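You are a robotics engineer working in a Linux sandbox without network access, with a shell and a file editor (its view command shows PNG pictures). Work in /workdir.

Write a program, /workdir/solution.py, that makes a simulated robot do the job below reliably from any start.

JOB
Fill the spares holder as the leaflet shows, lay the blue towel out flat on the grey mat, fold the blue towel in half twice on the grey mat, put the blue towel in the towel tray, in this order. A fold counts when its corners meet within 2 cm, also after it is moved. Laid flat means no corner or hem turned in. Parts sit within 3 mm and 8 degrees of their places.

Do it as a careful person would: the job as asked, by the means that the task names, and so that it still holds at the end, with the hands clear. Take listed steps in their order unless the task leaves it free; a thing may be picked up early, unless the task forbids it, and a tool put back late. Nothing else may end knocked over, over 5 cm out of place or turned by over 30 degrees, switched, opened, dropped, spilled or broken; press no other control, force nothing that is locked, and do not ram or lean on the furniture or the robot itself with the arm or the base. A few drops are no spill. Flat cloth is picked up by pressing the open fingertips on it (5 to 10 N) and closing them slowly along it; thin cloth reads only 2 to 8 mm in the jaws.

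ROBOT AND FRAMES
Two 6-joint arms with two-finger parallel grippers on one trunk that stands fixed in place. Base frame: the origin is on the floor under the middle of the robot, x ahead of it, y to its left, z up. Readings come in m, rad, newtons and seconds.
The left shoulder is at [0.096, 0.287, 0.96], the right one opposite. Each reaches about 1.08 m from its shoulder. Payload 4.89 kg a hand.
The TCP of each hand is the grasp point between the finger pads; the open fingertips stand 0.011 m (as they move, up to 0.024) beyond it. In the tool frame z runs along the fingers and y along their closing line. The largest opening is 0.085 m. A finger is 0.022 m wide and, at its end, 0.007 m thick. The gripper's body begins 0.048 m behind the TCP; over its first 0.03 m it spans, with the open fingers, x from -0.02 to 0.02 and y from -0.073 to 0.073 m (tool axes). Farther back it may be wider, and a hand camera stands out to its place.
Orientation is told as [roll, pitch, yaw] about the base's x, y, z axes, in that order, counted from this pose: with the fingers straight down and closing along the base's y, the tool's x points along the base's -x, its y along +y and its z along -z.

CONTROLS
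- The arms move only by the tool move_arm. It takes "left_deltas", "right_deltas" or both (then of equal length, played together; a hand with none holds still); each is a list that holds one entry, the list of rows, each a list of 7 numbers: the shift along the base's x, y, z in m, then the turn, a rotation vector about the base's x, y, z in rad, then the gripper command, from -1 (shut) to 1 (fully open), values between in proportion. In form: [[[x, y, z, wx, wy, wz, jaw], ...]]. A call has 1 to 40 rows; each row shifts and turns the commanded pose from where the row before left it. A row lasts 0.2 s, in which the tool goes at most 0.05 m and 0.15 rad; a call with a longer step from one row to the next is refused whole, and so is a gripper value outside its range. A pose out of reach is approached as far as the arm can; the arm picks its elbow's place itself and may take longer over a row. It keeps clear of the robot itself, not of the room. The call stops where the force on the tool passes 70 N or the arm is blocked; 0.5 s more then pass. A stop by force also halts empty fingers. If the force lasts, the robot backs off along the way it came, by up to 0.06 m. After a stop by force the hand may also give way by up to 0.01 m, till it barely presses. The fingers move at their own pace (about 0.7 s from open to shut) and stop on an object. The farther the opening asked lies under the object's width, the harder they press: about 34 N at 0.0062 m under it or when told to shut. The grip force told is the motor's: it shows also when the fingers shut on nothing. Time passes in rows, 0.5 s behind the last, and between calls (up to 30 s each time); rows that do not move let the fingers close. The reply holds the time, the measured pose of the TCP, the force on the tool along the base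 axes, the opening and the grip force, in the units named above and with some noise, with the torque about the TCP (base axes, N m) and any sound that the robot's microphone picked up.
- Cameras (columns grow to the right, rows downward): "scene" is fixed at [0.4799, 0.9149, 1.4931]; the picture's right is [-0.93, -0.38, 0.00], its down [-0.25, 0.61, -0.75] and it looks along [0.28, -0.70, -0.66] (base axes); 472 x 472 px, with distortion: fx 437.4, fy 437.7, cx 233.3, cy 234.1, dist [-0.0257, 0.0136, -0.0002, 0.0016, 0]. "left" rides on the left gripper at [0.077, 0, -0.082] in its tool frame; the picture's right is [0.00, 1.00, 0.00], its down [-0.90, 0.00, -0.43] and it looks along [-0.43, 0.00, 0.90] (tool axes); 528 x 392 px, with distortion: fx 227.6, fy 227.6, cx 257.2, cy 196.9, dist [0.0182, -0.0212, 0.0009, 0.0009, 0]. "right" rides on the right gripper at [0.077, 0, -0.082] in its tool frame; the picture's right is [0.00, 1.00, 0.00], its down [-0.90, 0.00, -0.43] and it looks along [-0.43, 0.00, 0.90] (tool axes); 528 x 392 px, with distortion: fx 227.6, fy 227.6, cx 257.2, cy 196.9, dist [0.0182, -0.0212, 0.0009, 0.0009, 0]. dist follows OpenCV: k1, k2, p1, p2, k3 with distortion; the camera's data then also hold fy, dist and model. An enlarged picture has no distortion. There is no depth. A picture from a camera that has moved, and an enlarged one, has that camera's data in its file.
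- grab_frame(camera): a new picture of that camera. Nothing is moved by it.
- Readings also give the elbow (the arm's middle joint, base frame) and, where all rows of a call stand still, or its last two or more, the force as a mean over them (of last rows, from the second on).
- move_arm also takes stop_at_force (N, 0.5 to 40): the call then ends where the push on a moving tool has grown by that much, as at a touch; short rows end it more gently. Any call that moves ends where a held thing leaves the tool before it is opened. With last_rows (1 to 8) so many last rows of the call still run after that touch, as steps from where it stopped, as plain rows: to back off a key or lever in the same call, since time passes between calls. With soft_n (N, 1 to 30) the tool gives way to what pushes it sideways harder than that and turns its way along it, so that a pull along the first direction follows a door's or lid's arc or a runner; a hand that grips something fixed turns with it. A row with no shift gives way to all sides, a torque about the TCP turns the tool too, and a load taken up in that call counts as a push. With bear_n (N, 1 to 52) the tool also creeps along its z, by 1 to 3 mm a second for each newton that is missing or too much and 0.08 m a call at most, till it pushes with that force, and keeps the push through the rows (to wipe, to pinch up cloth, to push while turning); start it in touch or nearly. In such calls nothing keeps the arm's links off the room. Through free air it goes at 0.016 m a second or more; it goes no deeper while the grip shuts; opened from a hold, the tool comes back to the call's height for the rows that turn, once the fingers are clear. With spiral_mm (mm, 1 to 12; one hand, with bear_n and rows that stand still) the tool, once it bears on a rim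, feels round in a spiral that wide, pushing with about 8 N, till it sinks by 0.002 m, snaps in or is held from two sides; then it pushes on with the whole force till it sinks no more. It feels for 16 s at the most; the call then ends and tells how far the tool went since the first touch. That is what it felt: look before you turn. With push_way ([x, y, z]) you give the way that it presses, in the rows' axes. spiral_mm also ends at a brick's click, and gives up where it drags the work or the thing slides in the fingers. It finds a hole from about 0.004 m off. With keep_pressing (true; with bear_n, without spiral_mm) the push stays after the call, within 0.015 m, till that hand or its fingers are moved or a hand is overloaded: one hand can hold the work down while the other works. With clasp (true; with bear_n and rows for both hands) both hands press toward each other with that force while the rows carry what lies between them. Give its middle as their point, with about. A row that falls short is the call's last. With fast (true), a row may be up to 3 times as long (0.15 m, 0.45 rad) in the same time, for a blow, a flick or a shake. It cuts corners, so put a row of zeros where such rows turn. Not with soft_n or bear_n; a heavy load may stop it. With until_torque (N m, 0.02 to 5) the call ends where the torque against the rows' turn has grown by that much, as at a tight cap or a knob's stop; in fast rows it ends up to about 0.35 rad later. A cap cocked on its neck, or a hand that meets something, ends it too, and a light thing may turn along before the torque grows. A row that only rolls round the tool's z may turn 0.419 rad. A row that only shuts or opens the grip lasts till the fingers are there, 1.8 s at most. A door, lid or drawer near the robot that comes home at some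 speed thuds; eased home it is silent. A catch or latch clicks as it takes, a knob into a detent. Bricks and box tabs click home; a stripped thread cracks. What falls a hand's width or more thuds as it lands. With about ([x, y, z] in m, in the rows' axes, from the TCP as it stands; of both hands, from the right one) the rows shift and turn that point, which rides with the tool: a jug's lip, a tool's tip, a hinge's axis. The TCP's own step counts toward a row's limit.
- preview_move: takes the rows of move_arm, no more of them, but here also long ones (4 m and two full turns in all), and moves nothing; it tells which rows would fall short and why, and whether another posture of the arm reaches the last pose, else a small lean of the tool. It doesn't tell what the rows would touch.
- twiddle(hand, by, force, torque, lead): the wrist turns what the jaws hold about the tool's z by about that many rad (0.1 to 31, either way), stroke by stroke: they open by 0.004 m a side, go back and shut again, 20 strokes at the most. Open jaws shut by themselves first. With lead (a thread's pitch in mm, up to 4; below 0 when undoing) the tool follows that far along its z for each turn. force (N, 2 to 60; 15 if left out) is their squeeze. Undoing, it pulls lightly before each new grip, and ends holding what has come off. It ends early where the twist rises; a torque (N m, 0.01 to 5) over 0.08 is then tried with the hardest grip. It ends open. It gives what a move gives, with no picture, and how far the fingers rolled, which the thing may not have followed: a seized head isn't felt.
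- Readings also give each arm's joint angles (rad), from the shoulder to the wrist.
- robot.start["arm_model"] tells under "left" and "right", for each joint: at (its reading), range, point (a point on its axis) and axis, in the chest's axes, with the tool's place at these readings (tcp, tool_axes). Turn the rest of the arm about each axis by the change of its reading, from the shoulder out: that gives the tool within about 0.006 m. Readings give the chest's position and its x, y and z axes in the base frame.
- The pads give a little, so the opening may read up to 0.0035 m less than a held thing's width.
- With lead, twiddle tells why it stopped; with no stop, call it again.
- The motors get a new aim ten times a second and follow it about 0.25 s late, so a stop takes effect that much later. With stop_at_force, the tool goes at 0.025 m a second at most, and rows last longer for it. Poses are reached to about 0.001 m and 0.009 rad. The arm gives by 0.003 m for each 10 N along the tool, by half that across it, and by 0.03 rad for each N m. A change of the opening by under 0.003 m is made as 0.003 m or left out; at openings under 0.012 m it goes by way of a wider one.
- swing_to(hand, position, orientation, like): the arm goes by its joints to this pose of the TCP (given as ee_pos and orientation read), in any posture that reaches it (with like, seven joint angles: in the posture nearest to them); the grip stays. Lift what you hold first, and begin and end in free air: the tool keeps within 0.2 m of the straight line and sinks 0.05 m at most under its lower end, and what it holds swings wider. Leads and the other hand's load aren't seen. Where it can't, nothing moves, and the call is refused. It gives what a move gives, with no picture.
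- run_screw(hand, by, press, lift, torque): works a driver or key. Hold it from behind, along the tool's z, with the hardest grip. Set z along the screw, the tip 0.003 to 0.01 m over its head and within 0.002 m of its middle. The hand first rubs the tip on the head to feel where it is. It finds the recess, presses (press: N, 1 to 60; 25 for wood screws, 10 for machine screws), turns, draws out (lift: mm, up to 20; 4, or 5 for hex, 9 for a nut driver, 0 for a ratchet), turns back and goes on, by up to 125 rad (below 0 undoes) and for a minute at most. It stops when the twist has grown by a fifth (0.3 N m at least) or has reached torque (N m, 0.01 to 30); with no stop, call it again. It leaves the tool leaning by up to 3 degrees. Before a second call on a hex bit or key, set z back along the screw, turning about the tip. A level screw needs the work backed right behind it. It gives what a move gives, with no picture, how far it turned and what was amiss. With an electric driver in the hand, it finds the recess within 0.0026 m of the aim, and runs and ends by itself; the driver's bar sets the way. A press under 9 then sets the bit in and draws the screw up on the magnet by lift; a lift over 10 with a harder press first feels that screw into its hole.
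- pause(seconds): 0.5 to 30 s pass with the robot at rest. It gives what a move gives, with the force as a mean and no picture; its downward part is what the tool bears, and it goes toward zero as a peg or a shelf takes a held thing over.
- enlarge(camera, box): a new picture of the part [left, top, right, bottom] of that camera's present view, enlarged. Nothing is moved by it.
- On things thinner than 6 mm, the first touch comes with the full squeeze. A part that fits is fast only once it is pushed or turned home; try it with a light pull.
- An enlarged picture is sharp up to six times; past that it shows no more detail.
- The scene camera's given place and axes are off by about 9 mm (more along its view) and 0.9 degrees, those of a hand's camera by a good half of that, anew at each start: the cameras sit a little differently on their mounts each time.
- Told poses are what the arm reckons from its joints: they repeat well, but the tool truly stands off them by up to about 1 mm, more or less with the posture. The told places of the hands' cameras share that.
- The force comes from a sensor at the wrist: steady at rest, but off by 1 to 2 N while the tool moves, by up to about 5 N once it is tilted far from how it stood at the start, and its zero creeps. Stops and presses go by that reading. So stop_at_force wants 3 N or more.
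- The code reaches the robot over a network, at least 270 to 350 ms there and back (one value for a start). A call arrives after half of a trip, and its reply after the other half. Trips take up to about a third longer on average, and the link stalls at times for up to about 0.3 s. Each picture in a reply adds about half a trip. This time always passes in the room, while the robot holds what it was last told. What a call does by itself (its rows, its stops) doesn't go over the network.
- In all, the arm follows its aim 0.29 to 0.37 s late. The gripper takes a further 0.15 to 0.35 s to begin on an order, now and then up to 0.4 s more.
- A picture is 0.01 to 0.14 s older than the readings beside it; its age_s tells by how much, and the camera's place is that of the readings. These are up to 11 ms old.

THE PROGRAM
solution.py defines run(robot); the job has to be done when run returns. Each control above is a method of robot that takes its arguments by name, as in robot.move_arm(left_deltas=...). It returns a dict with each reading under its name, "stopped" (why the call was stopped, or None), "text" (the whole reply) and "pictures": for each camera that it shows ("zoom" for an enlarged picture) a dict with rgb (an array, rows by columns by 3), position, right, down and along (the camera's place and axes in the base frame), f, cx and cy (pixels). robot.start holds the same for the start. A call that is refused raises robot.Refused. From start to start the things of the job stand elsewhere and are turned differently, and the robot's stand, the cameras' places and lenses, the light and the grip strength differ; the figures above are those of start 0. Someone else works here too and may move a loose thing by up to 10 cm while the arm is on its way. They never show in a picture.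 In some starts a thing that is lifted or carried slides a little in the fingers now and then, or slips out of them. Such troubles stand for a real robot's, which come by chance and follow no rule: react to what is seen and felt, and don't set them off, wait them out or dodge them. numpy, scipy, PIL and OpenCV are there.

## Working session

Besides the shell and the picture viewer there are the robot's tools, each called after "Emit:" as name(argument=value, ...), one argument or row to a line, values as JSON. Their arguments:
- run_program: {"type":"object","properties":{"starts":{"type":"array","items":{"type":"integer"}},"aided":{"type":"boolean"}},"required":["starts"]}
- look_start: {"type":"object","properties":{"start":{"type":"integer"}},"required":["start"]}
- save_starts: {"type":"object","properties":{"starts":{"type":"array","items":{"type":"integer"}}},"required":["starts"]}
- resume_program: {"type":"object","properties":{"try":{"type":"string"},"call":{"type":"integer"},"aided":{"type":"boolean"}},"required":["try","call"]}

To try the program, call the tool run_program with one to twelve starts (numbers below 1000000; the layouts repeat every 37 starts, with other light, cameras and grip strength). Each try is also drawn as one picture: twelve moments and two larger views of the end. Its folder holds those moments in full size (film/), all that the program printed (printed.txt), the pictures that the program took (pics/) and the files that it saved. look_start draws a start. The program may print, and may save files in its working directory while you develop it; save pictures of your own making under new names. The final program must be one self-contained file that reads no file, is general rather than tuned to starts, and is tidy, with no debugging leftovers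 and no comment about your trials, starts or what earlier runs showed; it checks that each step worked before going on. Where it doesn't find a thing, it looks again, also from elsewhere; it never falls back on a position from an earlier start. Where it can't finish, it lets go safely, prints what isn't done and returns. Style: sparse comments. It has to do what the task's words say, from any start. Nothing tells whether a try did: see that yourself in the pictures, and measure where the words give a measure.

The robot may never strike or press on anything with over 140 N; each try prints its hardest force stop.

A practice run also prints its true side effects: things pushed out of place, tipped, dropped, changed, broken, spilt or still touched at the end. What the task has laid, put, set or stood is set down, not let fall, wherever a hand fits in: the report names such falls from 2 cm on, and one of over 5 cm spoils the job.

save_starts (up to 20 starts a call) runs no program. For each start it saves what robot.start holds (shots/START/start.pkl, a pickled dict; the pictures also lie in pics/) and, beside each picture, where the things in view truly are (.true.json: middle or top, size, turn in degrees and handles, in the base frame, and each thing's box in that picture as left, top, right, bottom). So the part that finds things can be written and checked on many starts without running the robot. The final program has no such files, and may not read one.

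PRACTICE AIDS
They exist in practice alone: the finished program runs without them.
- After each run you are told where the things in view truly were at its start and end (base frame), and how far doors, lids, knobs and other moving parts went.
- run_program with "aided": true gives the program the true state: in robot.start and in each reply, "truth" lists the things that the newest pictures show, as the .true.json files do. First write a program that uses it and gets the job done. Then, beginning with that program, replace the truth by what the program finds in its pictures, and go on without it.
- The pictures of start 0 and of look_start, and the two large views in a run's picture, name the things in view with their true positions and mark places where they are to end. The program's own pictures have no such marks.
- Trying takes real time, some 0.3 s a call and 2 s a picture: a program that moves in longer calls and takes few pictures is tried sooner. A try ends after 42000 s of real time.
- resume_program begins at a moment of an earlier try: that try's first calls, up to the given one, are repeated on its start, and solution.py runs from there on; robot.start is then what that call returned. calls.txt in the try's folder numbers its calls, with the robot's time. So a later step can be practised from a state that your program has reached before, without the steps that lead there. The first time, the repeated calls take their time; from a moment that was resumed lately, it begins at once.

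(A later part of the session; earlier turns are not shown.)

```bash
cd /workdir && cat src/40_cloth.py
```

```text
TOWEL = (0.275, 0.313)
FIRM, HELD = 0.0012, 0.0002
PINCH = 0.036


def blueness(rgb):
    f = cv2.GaussianBlur(rgb.astype(np.float32), (0, 0), 0.7)
    return (f[..., 2] - 0.5 * (f[..., 0] + f[..., 1])) / (f.mean(-1) + 12)


class Shape:
    """The towel's outline on the table."""

    def __init__(self, image, grid):
        self.image, self.grid = image, grid
        blue = blueness(image)
        strong = cv2.morphologyEx((blue > 0.3).astype(np.uint8), cv2.MORPH_OPEN, np.ones((5, 5)))
        labels, count = ndimage.label(strong)
        if not count:
            raise Trouble("no towel in view")
        core = labels == 1 + np.argmax(np.bincount(labels.ravel())[1:])
        rim = ndimage.binary_dilation(core, iterations=6)
        around = ndimage.binary_dilation(rim, iterations=6) & ~rim
        level = 0.55 * np.median(blue[around]) + 0.45 * np.median(blue[core])
        mask = ((blue > level) & rim | core).astype(np.uint8)
        contour = max(cv2.findContours(mask, cv2.RETR_EXTERNAL, cv2.CHAIN_APPROX_NONE)[0], key=cv2.contourArea)
        self.mask = cv2.drawContours(np.zeros_like(mask), [contour], -1, 1, -1)
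        self.outline = grid.place(contour[:, 0])
        self.share = self.mask.sum() * grid.cell ** 2 / np.prod(TOWEL)
        self.middle = grid.place(np.array(ndimage.center_of_mass(self.mask))[::-1])

    def tip(self, way, near=None, within=0.04):
        points = self.outline
        if near is not None:
            points = points[np.linalg.norm(points - near, axis=1) < within]
        return points[points @ way > (points @ way).max() - 0.0008].mean(0) if len(points) else None

    def nearest(self, point):
        return self.outline[np.argmin(np.linalg.norm(self.outline - point, axis=1))]

    def inward(self, point, radius=0.045):
        cells = self.grid.place(np.argwhere(self.mask)[:, ::-1])
        return unit(cells[np.linalg.norm(cells - point, axis=1) < radius].mean(0) - point)

    def hems(self):
        """Straight stretches of the outline, each as (start, end), the cloth lying on its left."""
        points = self.outline
        if cv2.contourArea(points.astype(np.float32), True) < 0:
            points = points[::-1]
        nodes = cv2.approxPolyDP(points.astype(np.float32), 0.007, True)[:, 0].astype(float)
        return list(zip(nodes, np.roll(nodes, -1, 0)))

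    def corners(self):
        """Square corners with straight sides: (place, way inward)."""
        found = []
        hems = self.hems()
        for (a, b), (_, c) in zip(hems, hems[1:] + hems[:1]):
            bend = wrap(bearing(c - b) - bearing(b - a))
            if abs(bend - np.pi / 2) < 0.4 and min(distance(a, b), distance(b, c)) > 0.035:
                way = unit(unit(a - b) + unit(c - b))
                found.append((self.tip(-way, b, 0.02), way))
        return found

    def quad(self):
        """The outline's tips toward the corners of the rectangle round it, anticlockwise."""
        box = cv2.boxPoints(cv2.minAreaRect(self.outline.astype(np.float32) * 1000)) / 1000
        box = box[np.argsort([bearing(b - box.mean(0)) for b in box])]
        ways = [unit(unit(box[k] - box[k - 1]) + unit(box[k] - box[(k + 1) % 4])) for k in range(4)]
        return np.array([self.tip(way) for way in ways])

    def named(self):
        """The four tips by (near or far, hand)."""
        quad = self.quad()
        first = np.argmax(quad @ [1, 1])
        keys = (("far", "left"), ("near", "left"), ("near", "right"), ("far", "right"))
        return dict(zip(keys, np.roll(quad, -first, 0)))

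    def hem_crossings(self):
        """Where the hems would meet at each tip of the quad."""
        quad, crossings = self.quad(), []
        for k, tip in enumerate(quad):
            normals, offsets = [], []
            for way in (unit(quad[k - 1] - tip), unit(quad[(k + 1) % 4] - tip)):
                along, aside = np.array([way, across(way)]) @ (self.outline - tip).T
                points = np.vstack([tip, tip + 0.1 * way, self.outline[(abs(along - 0.075) < 0.05) & (abs(aside) < 0.04)]])
                line = cv2.fitLine(np.float32(points * 1000), cv2.DIST_L1, 0, 0.01, 0.01).ravel()
                normals.append(across(line))
                offsets.append(across(line) @ line[2:] / 1000)
            crossings.append(np.linalg.lstsq(normals, offsets, rcond=None)[0])
        return np.array(crossings)

    def shortfalls(self):
        """By how much the worst side and the worst tip fall short of a flat towel's."""
        ideal = self.hem_crossings()
        sides = np.linalg.norm(ideal - np.roll(ideal, 1, 0), axis=1)
        wanted = np.tile(TOWEL if sides[::2].sum() < sides[1::2].sum() else TOWEL[::-1], 2)
        return (wanted - sides).max(), max((tip - p) @ unit(ideal.mean(0) - p) for tip, p in zip(self.quad(), ideal))

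    def is_flat(self):
        side, tip = self.shortfalls()
        return self.share > 0.97 and side < 0.011 and tip < 0.0095


class TowelWork:
    """Ways of looking at the towel and of handling it."""

    def __init__(self, arms, bench):
        self.arms, self.bench = arms, bench
        self.mat, self.mat_z, self.table_z = bench.mat, bench.mat_z, bench.table_z
        self.grid = Grid(self.mat + [0.02, -0.17], np.array([0.29, 0.5]), 0.001)
        self.holding = set()

    def note(self, *a):
        pass

    def touching(self, hand, xy, z, yaw, width, lean=(0.0, 0.0)):
        """Fingertips at xy and z, leaning only so that both fingers stay level."""
        way = heading(yaw) * np.sign(heading(yaw) @ self.arms.outward(hand, xy))
        p = self.arms.tips(hand, xy, z, yaw, lean, width, way)
        if np.hypot(*p[4:]) > 0.75:
            raise Trouble(f"the {hand} hand can't reach the towel")
        return p

    def level_yaw(self, hand, xy, yaw, width):
        """The yaw next to the wanted one at which the hand can touch down at xy."""
        radial = bearing(self.arms.outward(hand, xy))
        for turn in (0, 0.25, 0.5, 0.8, 1.6):
            tried = yaw + np.clip(wrap(radial - yaw, np.pi), -turn, turn)
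            try:
                if np.hypot(*self.touching(hand, xy, self.mat_z, tried, width)[4:]) < 0.62:
                    break
            except Trouble:
                pass
        return tried

    def look_from(self, hand, offset, lean=0.25):
        arms, other = self.arms, OTHER[hand]
        leg = {hand: arms.tips(hand, self.mat + offset, self.table_z + 0.32, 0, (lean, 0)), hand + "_width": FULL_OPEN}
        if other not in self.holding:
            leg[other] = self.bench.aside(other)
        arms.move(leg)
        return arms.look(hand)

    def survey(self, hand="right", y=-0.1):
        """Look at the towel from above with an empty hand."""
        for offset in ((-0.13, y), (-0.16, -0.35 * (hand == "right")), (-0.16, 0.1)):
            try:
                shape = Shape(self.look_from(hand, offset).plan(self.grid, self.mat_z + 0.002), self.grid)
            except Trouble:
                continue
            if shape.share > 0.1:
                self.note("survey", shape)
                return shape
        raise Trouble("the towel was not found")

    def close_up(self, hand, xy, half=0.06):
        """The towel's outline round a place under the hand, or None."""
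        grid = Grid(xy, half, 0.0005)
        view = self.arms.look_at(hand, np.append(xy, self.mat_z), 130)
        try:
            return Shape(view.plan(grid, self.bench.floor(xy) + 0.002), grid)
        except Trouble:
            return None

    def look_at_tips(self, edges):
        """Hover over tips of the cloth, each given with its way inward and a yaw, and find them exactly."""
        arms = self.arms
        arms.move({**{h: arms.tips(h, tip + 0.01 * into, self.mat_z + 0.11, yaw) for h, (tip, into, yaw) in edges.items()},
                   **{h + "_width": 0.07 for h in edges}})
        found = {}
        for h, (tip, into, yaw) in edges.items():
            shape = self.close_up(h, tip)
            exact = shape and shape.tip(-into, tip, 0.028)
            if exact is None or abs((exact - tip) @ into) > 0.02:
                raise Trouble("the towel is no longer where it lay")
            self.note("tip", h, exact, (exact - tip) * 1000)
            found[h] = (exact, into, yaw)
        return found

    def close_on(self, spots, width, creep):
        """Press the open fingertips down and close them; the hand moves by creep as they do."""
        arms = self.arms
        arms.move({**{h: arms.above(h, p, 0.05) for h, p in spots.items()}, **{h + "_width": width for h in spots}, "rows": 2},
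                  {h: shifted(p, -0.003 * p[4:], 0.003) for h, p in spots.items()})
        arms.move({**{h: arms.aim[h] for h in spots}, "rows": 5}, bear_n=6)
        most = {h: shifted(arms.aim[h], creep[h] * (width - 0.013) / 2) for h in spots}
        shut = {h: shifted(most[h], creep[h] * 0.005) for h in spots}
        arms.move({**most, **{h + "_width": 0.013 for h in spots}, "gently": True, "rows": 4},
                  {**shut, **{h + "_width": 0.0 for h in spots}}, bear_n=6)
        arms.move({**{h: raised(arms.aim[h], 0.018) for h in spots}, "step": 0.009})
        self.holding |= {h for h in spots if arms.width(h) >= FIRM}
        self.note("grip", width, [(h, arms.width(h), round(float(np.hypot(*spots[h][4:])), 2)) for h in spots])

    def gather(self, edges, depth, width, tilt=0.0):
        """One finger holds the cloth down at this depth from its edge; the other sweeps toward it.

        edges gives each hand the edge's point, the way inward and the yaw.
        """
        spots, creep = {}, {}
        for h, (edge, into, yaw) in edges.items():
            yaw = self.level_yaw(h, edge, yaw, width)
            creep[h] = across(heading(yaw)) * np.sign(across(heading(yaw)) @ into)
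            middle = edge + into * depth - creep[h] * width / 2
            spots[h] = self.touching(h, middle, float(self.bench.floor(edge)), yaw, width, creep[h] * tilt)
        self.close_on(spots, width, creep)

    def scoop(self, edges, depth, layers=1):
        """Sweep the edge itself up from the mat."""
        self.gather(edges, depth, depth + 0.015, 0.07 if layers == 1 else 0.11)

    def nip(self, edges):
        """Pinch up a ridge just inside each tip, which spares the tip."""
        for width in (PINCH - 0.004, PINCH + 0.006, PINCH + 0.015):
            wanted = {h: edge for h, edge in edges.items() if h not in self.holding}
            if wanted:
                self.gather(self.look_at_tips(wanted), width + 0.012, width)
        if set(edges) - self.holding:
            raise Trouble("a tip of the towel would not be picked up")

    def take_tip(self, hand, tip, into):
        radial = bearing(self.arms.outward(hand, tip))
        self.nip({hand: (tip, into, radial + np.clip(wrap(bearing(into) + SIDE[hand] * np.pi / 2 - radial), -2.7, 2.7))})

    def carry(self, *legs):
        stopped = self.arms.move(*legs)
        lost = {h for h in self.holding if self.arms.width(h) < HELD}
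        self.holding -= lost
        if lost or stopped:
            raise Trouble(f"the towel slipped from the {lost.pop()} hand" if lost else stopped)

    def let_go(self, *hands):
        arms = self.arms
        arms.move({h + "_width": 0.035 for h in hands})
        arms.move({**{h: arms.above(h, arms.aim[h], 0.09) for h in hands}, **{h + "_width": 0.035 for h in hands}})
        self.holding -= set(hands)

    def spread(self, ways):
        """Press down and open, which draws the pinched ridge flat; each hand moves its way as it opens."""
        arms = self.arms
        spots = {h: fingertips(arms.aim[h])[:2] - 0.008 * way for h, way in ways.items()}
        arms.move({**{h: self.touching(h, xy, self.bench.floor(xy) + 0.004, arms.aim[h][3], 0.0) for h, xy in spots.items()}, "step": 0.007})
        arms.move({**{h: arms.aim[h] for h in ways}, "rows": 4}, bear_n=4)

        def opened(w, more=0.0):
            return {**{h: shifted(arms.aim[h], way * (w / 2 + more)) for h, way in ways.items()}, **{h + "_width": w for h in ways}}

        arms.move(opened(0.013), {**opened(PINCH + 0.003), "gently": True, "rows": 4}, {**opened(PINCH + 0.003, 0.008), "rows": 3}, bear_n=4)
        arms.move({**{h: raised(arms.aim[h], 0.015) for h in ways}, "step": 0.008}, {h: arms.above(h, arms.aim[h], 0.08) for h in ways})
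        self.holding -= set(ways)

    def wipe_out(self, ways, depth, z):
        """Open, tip the held edge outward with the inner finger and pat it down on height z."""
        arms = self.arms
        ends = {h: fingertips(arms.aim[h])[:2] + way * (depth + 0.004) for h, way in ways.items()}

        def at(dz):
            return {h: arms.tips(h, ends[h], z + dz, lean=arms.aim[h][4:], width=0.016) for h in ways}

        arms.move({h + "_width": 0.016 for h in ways})
        arms.move({**at(0.005), "step": 0.012}, {**at(0), "rows": 2}, {**at(0.07), "step": 0.035})
        self.holding -= set(ways)

    def drag(self, strokes, force=3):
        """Press the closed fingertips on the cloth and slide it from one place to another."""
        arms = self.arms
        spots = {}
        for h, (start, end) in strokes.items():
            lean = max((arms.tips(h, xy, self.mat_z)[4:] for xy in (start, end)), key=np.linalg.norm)
            yaw = arms.aim[h][3] + wrap(bearing(end - start) + np.pi / 2 - arms.aim[h][3], np.pi)
            spots[h] = arms.tips(h, start, self.bench.floor(start) + 0.004, arms.roll_limit(h, start, yaw), lean)
        arms.move({**{h: arms.above(h, p, 0.04) for h, p in spots.items()}, **{h + "_width": 0.0 for h in spots}, "rows": 4}, spots)
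        arms.move({**spots, "rows": 6}, {**{h: shifted(spots[h], b - a) for h, (a, b) in strokes.items()}, "step": 0.007}, bear_n=force)
        arms.move({h: arms.above(h, arms.aim[h], 0.06) for h in spots})

    def iron(self, hand, start, way, length):
        """One finger holds the cloth down at the start while the other strokes it this way."""
        arms = self.arms
        yaw = self.level_yaw(hand, start + way * length / 2, arms.aim[hand][3] + wrap(bearing(way) + np.pi / 2 - arms.aim[hand][3], np.pi), length)
        end, way = start + way * length, across(heading(yaw)) * np.sign(across(heading(yaw)) @ way)
        lean = self.touching(hand, end, self.mat_z, yaw, 0.0)[4:]
        spot = self.touching(hand, end - way * length, self.mat_z + 0.004, yaw, 0.013, lean)
        arms.move({hand: arms.above(hand, spot, 0.04), hand + "_width": 0.013, "rows": 3}, {hand: spot})
        arms.move({hand: spot, "rows": 5}, bear_n=5)
        goal = shifted(arms.aim[hand], way * (length - 0.006) / 2, tip_length(length + 0.007) - tip_length(0.013))
        arms.move({hand: goal, hand + "_width": length + 0.007, "gently": True, "rows": 9}, bear_n=5)
        arms.move({hand: raised(arms.aim[hand], 0.015), "step": 0.008}, {hand: arms.above(hand, arms.aim[hand], 0.07)})

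    def set_down(self):
        """Whatever the hands may still hold is drawn out on the mat and let go."""
        arms = self.arms
        shut = [h for h in HANDS if arms.opening[h] < 0.012]
        for h in set(HANDS) - set(shut):
            arms.move({h: raised(arms.aim[h], max(0.0, self.mat_z + 0.15 - arms.aim[h][2]))}, {h: self.bench.aside(h)})
        if any(h in self.holding or arms.aim[h][2] > self.mat_z + 0.06 for h in shut):
            y = {h: self.mat[1] + (SIDE[h] * 0.12 if len(shut) == 2 else -0.02) for h in shut}
            arms.move({h: arms.tips(h, (self.mat[0] + 0.03, y[h]), max(fingertips(arms.aim[h])[2], self.mat_z + 0.08), 0) for h in shut})
            arms.move({h: arms.tips(h, (self.mat[0] - 0.14, y[h]), self.mat_z + 0.018, 0) for h in shut})
        if shut:
            self.let_go(*shut)

    def diagonals(self, corners, end):
        other = "near" if end == "far" else "far"
        return {h: unit(unit(corners[other, h] - corners[end, h]) + unit(corners[end, OTHER[h]] - corners[end, h])) for h in HANDS}

    def lay(self, goals, way, run, drop, leans=None, low=0.022):
        """Glide the hanging towel this way onto the mat, its lower hem trailing, till the fingertips are at their goals."""
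        def at(back, height, step=0.03):
            return {**{h: self.arms.tips(h, xy - way * back, self.mat_z + height, lean=leans[h] if leans else (0, 0)) for h, xy in goals.items()}, "step": step}

        self.carry(at(run, drop + 0.02), {**at(run, drop + 0.02), "rows": 3}, at(run - 0.07, drop - 0.035, 0.02),
                   at(0.04, low + 0.018), at(0, low, 0.015))


class Spreading(TowelWork):
    """Lays the towel out flat on the mat."""

    def trail(self):
        """Let the towel hang from the right hand and draw it out along the table."""
        arms, top = self.arms, 0.455
        here = arms.aim["right"][:2]

        def at(x, y, height):
            return {"right": arms.tips("right", self.mat + [x, y], self.table_z + height, 0.0), "step": 0.04}

        self.carry({"right": arms.tips("right", ((here[0] + self.mat[0] - 0.09) / 2, here[1]), self.table_z + 0.28)},
                   at(-0.08, -0.1, top), at(-0.05, 0.08, top), {**at(-0.05, 0.08, top), "rows": 3}, at(-0.05, 0.0, top - 0.06),
                   at(-0.07, -0.18, 0.24), at(-0.1, -0.38, 0.05), at(-0.1, -0.42, 0.012))

    def pair(self, middle, height, span, turn=0.0, twist=0.0):
        """Both hands at this span round a middle, which is told from the mat's."""
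        return {h: self.arms.tips(h, self.mat + middle + SIDE[h] * across(heading(turn)) * span / 2, self.mat_z + height, turn + SIDE[h] * twist)
                for h in HANDS}

    def hang(self, middle, height, span, most, wanted, twist=0.0):
        """Lift the towel and draw the hands apart until it pulls with the wanted force; returns their span."""
        arms = self.arms

        def pull_at(span):
            poses = self.pair(middle, height, span, 0, twist)
            self.carry(poses, {**poses, "rows": 2})
            return (arms.force("right")[1] - arms.force("left")[1]) / 2

        now = min(span, distance(*(fingertips(arms.aim[h])[:2] for h in HANDS)))
        self.carry({h: arms.above(h, arms.aim[h], 0.1) for h in HANDS}, self.pair(middle, height, now, 0, twist))
        slack = pull_at(span)
        while span < most:
            span += 0.008
            pull = pull_at(span) - slack
            if pull > 0.8:
                span += (wanted - pull) / 400
                break
        self.note("span", span)
        return span

    def lay_along(self, start, end, drop, span, y=0.0):
        goals = {h: self.mat + [end, y + SIDE[h] * span / 2] for h in HANDS}
        self.lay(goals, np.array([np.sign(end - start), 0]), abs(end - start), drop)

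    def open_out(self, shape):
        """From a heap to nearly flat: find a corner, then the diagonal, then take the top layer's corner."""
        arms = self.arms
        tips = [tip for tip, _ in shape.corners()] or shape.outline
        tip = max(tips, key=lambda p: distance(p, shape.middle) - 2 * max(distance(p, arms.root["right"][:2]) - 0.97, 0))
        for least in (0.335, 0.32, 0.31, 0.3):
            arms.move({"left": self.bench.aside("left")})
            self.take_tip("right", tip, shape.inward(tip))
            self.trail()
            shape = self.survey("left", 0.0)
            held = fingertips(arms.aim["right"])[:2]
            tip = shape.outline[np.argmax(np.linalg.norm(shape.outline - held, axis=1))]
            length = distance(tip, held)
            self.note("length", length)
            if length > least:
                break
            self.spread({"right": np.array([0, -1.0])})
        else:
            raise Trouble("no corner of the towel was found")
        self.take_tip("left", tip, shape.inward(tip))
        span = self.hang((-0.1, -0.02), 0.24, min(length - 0.06, 0.315), 0.385, 0.6)
        self.lay_along(-0.17, 0.06, 0.21, span, -0.02)
        self.spread({"left": np.array([0, 1.0])})
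        self.take_peak(self.survey("left", 0.05))
        span = self.hang((0.06, 0), 0.34, 0.2, 0.3, 1.2, np.pi / 4)
        self.lay_along(0.17, -0.119, 0.28, span)
        self.spread({h: unit([-1, SIDE[h]]) for h in HANDS})

    def take_peak(self, shape):
        """The towel lies doubled along its diagonal: pinch where its two free corners overlap, which takes the upper one."""
        nearest = shape.outline[:, 0].min()
        band = shape.outline[shape.outline[:, 0] < nearest + 0.03, 1]
        overlap = np.array([max(nearest - 0.03 + np.ptp(band) / 2, nearest - 0.004), (band.min() + band.max()) / 2])
        for width in (PINCH, PINCH + 0.012):
            self.gather({"left": (overlap, np.array([1.0, 0]), np.pi / 2)}, width + 0.012, width)
            if "left" in self.holding:
                return
        raise Trouble("the top layer would not be pinched")

    def take_hem(self, tips):
        """Pinch a ridge across a hem next to each of its corners."""
        for width in (PINCH, PINCH + 0.01):
            hem = unit(tips["left"] - tips["right"])
            yaw, free = bearing(hem) - np.pi / 2, [h for h in HANDS if h not in self.holding]
            found = self.look_at_tips({h: (tips[h], unit(across(hem) - SIDE[h] * hem), yaw) for h in free})
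            self.gather({h: (found[h][0] + 0.013 * across(hem), -SIDE[h] * hem, yaw) for h in free}, width + 0.009, width)
            if len(self.holding) == 2:
                return
        raise Trouble("a corner of the towel would not be picked up")

    def comb(self, tips, ahead=None):
        """Hang the towel by a hem and draw it over the table's edge, which combs the other hem out.

        With a hand ahead, the towel is laid aslant, that hand's corner farthest.
        """
        self.take_hem(tips)
        inset = PINCH + 0.009
        span = self.hang((-0.1, -0.01), 0.35, min(distance(*tips.values()) - 0.012, 0.29) - 2 * inset, 0.335 - 2 * inset, 1.5)
        turn = -SIDE[ahead] * np.pi / 4 if ahead else 0.0
        way = heading(turn)
        if ahead:
            end, run = [0.07, -SIDE[ahead] * 0.03] - SIDE[ahead] * across(way) * (span / 2 + inset) - 0.013 * way, 0.44
        else:
            end = np.array([TOWEL[int(span + 2 * inset < 0.298)] / 2 - 0.013, -0.01])
            run = end[0] + 0.28
        path = ((run, 0.35, 0.04), (run, 0.2, 0.04), (run - 0.08, 0.13, 0.02), (run - 0.23, 0.06, 0.02), (0.07, 0.03, 0.02), (0, 0.02, 0.02))
        self.carry(*({**self.pair(end - way * back, height, span, turn), "step": step} for back, height, step in path))
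        self.spread({h: SIDE[h] * across(way) for h in HANDS})

    def quarter_turn(self, corners):
        """Turn the worse of the far corners to the near side, where it is combed out."""
        better = max(HANDS, key=lambda h: sum(distance(corners["far", h], corners["near", k]) for k in HANDS))
        self.note("better", better)
        self.comb({h: corners["far", h] for h in HANDS}, better)
        shape = self.survey()
        self.comb({OTHER[better]: shape.tip(np.array([1.0, 0])), better: shape.tip(np.array([0, SIDE[better]]))})

    def on_mat(self, shape):
        return np.abs(shape.outline - self.mat).max() < MAT / 2 + 0.002

    def lay_flat(self, rounds=12):
        combed = False
        for _ in range(rounds):
            try:
                shape = self.survey()
                corners = shape.named()
                if shape.is_flat() and self.on_mat(shape):
                    return shape
                if shape.share < 0.62 or distance(corners["far", "left"], corners["far", "right"]) < 0.215:
                    combed = False
                    self.open_out(shape)
                elif combed:
                    self.quarter_turn(corners)
                else:
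                    self.comb({h: corners["far", h] for h in HANDS})
                    combed = True
            except Trouble as trouble:
                print("towel:", trouble)
                self.note("trouble", str(trouble))
                combed = False
                self.set_down()
        raise Trouble("the towel is not laid flat")
```

```bash
cd /workdir && cat src/50_fold.py && cat src/dev.py && cat exp/e22.py
```

```text
# the first fold lets the lower hem stand out by this much, so that the fingers can get at it
LIP = 0.007


class Folding(TowelWork):
    """Folds the flat towel twice and brings it to the tray."""

    def pinch(self, grips):
        """Pinch up a ridge at each place, along its yaw."""
        for width in (PINCH + 0.006, PINCH + 0.016):
            spots = {h: self.touching(h, xy, self.mat_z, yaw, width) for h, (xy, yaw) in grips.items() if h not in self.holding}
            if spots:
                self.close_on(spots, width, {h: np.zeros(2) for h in spots})
        if set(grips) - self.holding:
            raise Trouble("the towel would not be pinched")

    def first_fold(self, shape):
        """Lift the towel by its middle line, so that the halves fall together, and lay it down."""
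        arms, corners = self.arms, shape.named()
        ends = {h: (corners["near", h] + corners["far", h]) / 2 - [LIP / 2 + 0.001, 0] for h in HANDS}
        line = unit(ends["left"] - ends["right"])
        grips = {h: (xy + line * (line @ (shape.nearest(xy) - xy) - SIDE[h] * 0.014), bearing(-SIDE[h] * line)) for h, xy in ends.items()}
        arms.move({h: arms.tips(h, xy, self.mat_z + 0.12, yaw) for h, (xy, yaw) in grips.items()})
        self.pinch(grips)
        self.note("peek", HANDS)
        span = distance(grips["left"][0], grips["right"][0]) + 0.004
        drop = distance(corners["near", "left"], corners["far", "left"]) / 2 - 0.015
        self.carry({**{h: arms.tips(h, xy + SIDE[h] * line * 0.002, self.mat_z + drop + 0.02) for h, (xy, _) in grips.items()}, "step": 0.025},
                   {h: arms.tips(h, self.mat + [-0.1, SIDE[h] * span / 2], self.mat_z + drop + 0.02, -SIDE[h] * np.pi / 2) for h in HANDS})
        self.note("peek", HANDS)
        self.lay({h: self.mat + [-0.015, SIDE[h] * span / 2] for h in HANDS}, np.array([1.0, 0]), 0.2, drop, low=0.006)
        self.wipe_out({h: np.array([1.0, 0]) for h in HANDS}, 0.016, self.mat_z + 0.003)

    def lean(self, hand, lean):
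        """Lean the hand about its fingertips."""
        tips = fingertips(self.arms.aim[hand])
        self.carry({hand: self.arms.tips(hand, tips[:2], tips[2], lean=lean)})

    def take_lip(self, hand, edge, line, lean):
        """Pinch the lower hem with the fingertips' lower edge; the upper layer rides on it."""
        for width in (PINCH + 0.006, PINCH + 0.016):
            exact = self.look_at_tips({hand: (edge, line, bearing(line))})[hand][0]
            xy = edge + line * (line @ (exact - edge) + 0.004 + 0.011 * np.cos(lean))
            self.close_on({hand: self.touching(hand, xy, self.mat_z, bearing(line), width, line * lean)}, width, {hand: np.zeros(2)})
            if hand in self.holding:
                return xy
        raise Trouble("the towel's hems would not be picked up")

    def second_fold(self, shape, lean=0.45):
        """As the first; one hand pinches the hems in their middle, the other the crease."""
        arms, corners = self.arms, shape.named()
        far = "left" if self.mat[1] > 0 else "right"
        near = OTHER[far]
        line = -across(unit(corners["near", "left"] - corners["near", "right"]))
        middles = {end: (corners[end, "left"] + corners[end, "right"]) / 2 for end in ("near", "far")}
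        middles = {end: xy + line * (line @ (shape.nearest(xy) - xy)) for end, xy in middles.items()}
        crease = middles["far"] - 0.012 * line
        yaws = {near: bearing(line), far: arms.roll_limit(far, crease, bearing(line) - SIDE[far] * np.pi)}
        arms.move({far: self.bench.aside(far)})
        lip = self.take_lip(near, middles["near"], line, lean)
        self.note("peek", [near])
        leans = {near: (0.62, 0.0), far: (0.0, 0.0)}
        self.lean(near, leans[near])
        arms.move({far: arms.tips(far, crease + [0, SIDE[far] * 0.12], self.mat_z + 0.16, yaws[far])}, {far: arms.tips(far, crease, self.mat_z + 0.08)})
        self.pinch({far: (crease, yaws[far])})
        self.note("peek", HANDS)
        drop = distance(corners["near", "left"], corners["near", "right"]) / 2 - 0.015
        x = {near: self.mat[0] - 0.12, far: self.mat[0] - 0.12 + line @ (crease - lip) + 0.002}
        goals = {h: np.array([x[h], self.mat[1] - 0.07]) for h in HANDS}
        yaws = {near: 0.0, far: arms.roll_limit(far, goals[far], -SIDE[far] * np.pi)}
        self.carry({**{h: arms.tips(h, fingertips(arms.aim[h])[:2], self.mat_z + drop + 0.02, lean=leans[h]) for h in HANDS}, "step": 0.025},
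                   {h: arms.tips(h, goals[h] + [0, 0.12], self.mat_z + drop + 0.02, yaws[h], leans[h]) for h in HANDS})
        self.note("peek", HANDS)
        self.lay(goals, np.array([0, -1.0]), 0.2, drop, leans, 0.01)
        self.note("peek", HANDS)
        self.wipe_out({h: np.array([0, -1.0]) for h in HANDS}, 0.016, self.mat_z + 0.006)
        arms.move({far: shifted(arms.aim[far], (0, SIDE[far] * 0.12), 0.08), near: shifted(arms.aim[near], (-0.04, 0), 0.04)},
                  {far: self.bench.aside(far), near: self.bench.aside(near)})

    def find_tray(self):
        grid = Grid(self.mat + [0.12, -0.38], np.array([0.26, 0.3]), 0.002)
        for offset in ((-0.02, -0.33), (0.02, -0.42), (-0.08, -0.25)):
            view = self.look_from("right", offset, 0.3)
            middle, score = find_rectangle([view], grid, self.table_z + TRAY_RIM, TRAY)
            self.note("tray", middle, score)
            if score > 0.4:
                return middle, view
        raise Trouble("the tray was not found")

    def to_tray(self, shape, tray, depth=0.04):
        """Draw the folded towel by its closed corner over the rim, so that it keeps its shape."""
        arms, corners = self.arms, shape.named()
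        into = self.diagonals(corners, "far")["right"]
        edges = self.look_at_tips({"right": (corners["far", "right"], into, bearing(into) - np.pi / 2)})
        self.scoop(edges, depth, 4)
        if "right" not in self.holding:
            raise Trouble("the folded towel would not be picked up")
        start = edges["right"][0] + into * depth
        goal = tray - into * (distance(corners["far", "right"], corners["near", "left"]) / 2 - 0.028 - depth)
        way, length = unit(goal - start), distance(goal, start)
        path = ((length - 0.08, 0.05), (0.26, 0.075), (0.12, 0.065), (0.03, 0.03), (0, 0.02))
        self.carry(*({"right": arms.tips("right", goal - way * min(back, length), self.table_z + height), "step": 0.025} for back, height in path))
        self.wipe_out({"right": -into}, depth - 0.008, self.table_z + 0.013)


import time, pickle, json
class Spy:
    def __init__(s, robot):
        s._r = robot; s.start = robot.start; s.Refused = robot.Refused; s.n = 0; s.t0 = time.time()
        s.f = open('log.txt', 'w'); s.truth = robot.start.get('truth', [])
    def log(s, *a):
        print(*a, file=s.f); s.f.flush()
    def thing(s, name):
        for t in s.truth:
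            if t['name'] == name: return t
    def __getattr__(s, name):
        fn = getattr(s._r, name)
        def call(**kw):
            s.n += 1
            try: r = fn(**kw)
            except s.Refused as e:
                s.log(s.n, name, 'REFUSED', e); raise
            s.truth = r.get('truth', s.truth)
            msg = f"{s.n} {name} wall {time.time()-s.t0:.0f}"
            if 't' in r:
                msg += f" t {r['t']}"
                for h in ('left', 'right'):
                    if h + '_deltas' in kw or name == 'pause':
                        msg += f" | {h[0]} {r[h+'_ee_pos']} F {r[h+'_ft_force']} w {r[h+'_gripper_width']}"
                msg += ' ' + str({k: v for k, v in kw.items() if 'deltas' not in k} or '')
                extra = [l for l in r['text'].split('\n') if not l.startswith(('t:', 'left_', 'right_', 'chest', 'left joints', 'right joints'))]
                if r['stopped']: msg += ' STOP ' + r['stopped'][:200]
                elif extra: msg += ' TEXT ' + ' / '.join(extra)[:200]
            t = s.thing('blue towel')
            if t and 'truth' in r and r.get('pictures'): msg += f" towel {t['own_corners']} open {t['lies_open']} top {t['top_z']}"
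            s.log(msg)
            for cam, p in r.get('pictures', {}).items():
                pickle.dump(dict(p, truth=r.get('truth')), open(f'p{s.n:03d}_{kw.get("camera")}_{cam}.pkl', 'wb'))
            return r
        return call
def dump(name, img, marks=(), grid=None):
    img = np.ascontiguousarray(img).copy()
    if img.ndim == 2: img = np.dstack([img.astype(np.uint8) * 255] * 3)
    for k, m in enumerate(marks):
        c = tuple(int(v) for v in (grid.pixel(m) if grid else m))
        cv2.circle(img, c, 4, (255, 0, 0), 1); cv2.putText(img, str(k), (c[0] + 5, c[1]), 0, 0.45, (255, 255, 0))
    cv2.imwrite(f'd_{name}.png', img[..., ::-1])
def dev_note(self, kind, *a):
    r = self.arms.robot
    t = r.thing('blue towel')
    if kind == 'survey':
        s = a[0]; q = s.quad(); img = s.image.copy()
        cv2.polylines(img, [np.int32([s.grid.pixel(h[0]) for h in s.hems()])], True, (0, 255, 0), 1)
        c0 = int(np.clip(s.grid.pixel(s.middle)[0] - 260, 0, img.shape[1] - 520))
        for k, m in enumerate(t['own_corners'] if t else []):
            c = tuple(np.int32(s.grid.pixel(m))); cv2.circle(img, c, 4, (255, 0, 0), 1); cv2.putText(img, str(k), (c[0] + 5, c[1]), 0, 0.5, (255, 255, 0))
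        dump(f'{r.n:03d}', img[80:, c0:c0 + 520])
        msg = f'# survey {r.n} share {s.share:.3f} truth {t and t["lies_open"]}'
        if s.share > 0.8:
            ideal = s.hem_crossings(); k = np.argmax(ideal @ [1, 1]); ideal = np.roll(ideal, -k, 0)
            for p, tip in zip(ideal, np.roll(q, -k, 0)):
                c = min(np.array(t['own_corners']), key=lambda c: distance(c[:2], p)) if t else np.array([*p, 0.744])
                msg += ' | %.0f/%.0f z%.0f' % ((tip - p) @ unit(ideal.mean(0) - p) * 1000, distance(c[:2], p) * 1000, (c[2] - .744) * 1000)
            msg += f' {np.round(np.linalg.norm(ideal - np.roll(ideal, 1, 0), axis=1) * 1000).astype(int)} skew {(distance(*ideal[::2]) - distance(*ideal[1::2])) * 1000:.0f} mid {np.round((q.mean(0) - self.mat) * 1000).astype(int)} {"FLAT" * bool(s.is_flat())}'
        r.log(msg)
    elif kind == 'peek':
        for h in a[0]: self.arms.look_at(h, fingertips(self.arms.aim[h]) - [0, 0, 0.01], 130)
    elif kind == 'result':
        c = np.array(t['own_corners']) if t else np.zeros((4, 3)); ref = a[1]
        r.log('# result', a[0], r.n, 'gaps', sorted(int(round(distance(p, q) * 1000)) for p, q in itertools.combinations(c, 2)), [np.round((p - [*min(ref, key=lambda x: distance(x, p[:2])), self.mat_z]) * 1000).astype(int).tolist() for p in c])
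    else:
        extra = []
        if kind == 'tip' and t: extra = ['true', np.round(min((np.array(c)[:2] - a[1] for c in t['own_corners']), key=np.linalg.norm) * 1000)]
        if kind == 'tray' and r.thing('towel tray'): extra = ['true', np.round((np.array(r.thing('towel tray').get('top', r.thing('towel tray').get('centre')))[:2] - a[0]) * 1000)]
        r.log('#', kind, r.n, *[np.round(v, 4 if np.max(np.abs(v)) < 1.3 else 1) if isinstance(v, (float, np.floating, np.ndarray)) else v for v in a], *extra)
TowelWork.note = dev_note
def log_bench(B):
    A = B.arms
    A.robot.log('# mounts', {h: np.round(m, 5).tolist() for h, m in A.mount.items()}, 'grey', {h: g.tolist() for h, g in B.grey.items()}, 'mat', B.mat.tolist())
def resume(robot, run):
    import re
    spy = Spy(robot); st = dict(robot.start)
    if 'chest position' not in st or 'left_gripper_width' not in st:
        st.update(robot.pause(seconds=0.5))
    st.setdefault('arm_model', {'left': {'point': [[0.06, 0.42, 0]]}, 'right': {'point': [[0.06, -0.42, 0]]}})
    spy.start = st
    mounts, grey, mat = [eval(x) for x in re.match(r'# mounts (.*) grey (.*) mat (.*)', run).groups()]
    A = Arms(spy); A.mount = {h: np.array(m) for h, m in mounts.items()}
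    B = Bench.__new__(Bench); B.arms = A; B.set_height(0.74); B.mat = np.array(mat); B.grey = grey
    return A, B
NAMES = {'wide torch cup': 'wide cup', 'gas lens': 'gas lens', 'small torch cup': 'small cup', 'torch back cap': 'back cap'}
def parts_note(self, kind, *a):
    r = self.arms.robot; T = [t for t in r.truth if t['name'] in NAMES]
    def err(name, xy):
        d = [np.array(t['centre'][:2]) - xy[:2] for t in T if NAMES[t['name']] == name]
        return np.round(min(d, key=np.linalg.norm) * 1000, 1).tolist() if d else None
    if kind == 'parts':
        r.log('# parts', r.n, [(p.kind.name[0], round(float(p.score), 2), 'up' if p.axis[2] > .5 else 'LYING', (lambda e: e if e is None or np.hypot(*e) > 4 else '')(err(p.kind.name, middle_of(p)))) for p in a[0]], np.round(self.middle - self.bench.mat, 4), np.round(self.turn, 4))
    else:
        r.log('#', kind, r.n, *[np.round(v, 4 if abs(np.max(v)) < 1 else 2) if isinstance(v, (float, np.floating, np.ndarray)) else v for v in a], *(['err', err(a[0], a[1])] if kind == 'pick' else []))
HolderWork.note = parts_note
def folds(A, B, shape, lean):
    F = Folding(A, B)
    F.first_fold(shape)
    shape = F.survey(); c = shape.named(); ref = [c['near', h] for h in HANDS]; F.note('result', 'fold1', ref)
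    A.move({h: A.tips(h, c['near', h], B.mat_z + 0.11, 0) for h in HANDS} | {h + '_width': 0.07 for h in HANDS})
    for h in HANDS: F.close_up(h, c['near', h])
    A.robot.log('# lean', lean)
    F.second_fold(shape, lean)
    shape = F.survey(); ref = [shape.named()['near', 'left']]; F.note('result', 'fold2', ref)
    A.move({'right': B.aside('right'), 'left': A.tips('left', ref[0], B.mat_z + 0.11, 0), 'left_width': 0.07}); F.close_up('left', ref[0])
    tray, _ = F.find_tray()
    F.to_tray(shape, tray)
    F.find_tray(); F.note('result', 'tray', [tray])
def run(robot):
    lean = (0.38, 0.62)[int(round(robot.start['left_ee_pos'][0] * 1e4)) % 2]
    robot = Spy(robot); A = Arms(robot); B = Bench(A); log_bench(B)
    try:
        HolderWork(A, B).fill()
        S = Spreading(A, B)
        try: shape = S.lay_flat(4)
        except Trouble:
            shape = S.survey()
            if shape.share < 0.93: raise
        folds(A, B, shape, lean)
    except Trouble as e: print(e); robot.log('# trouble end', e)
```

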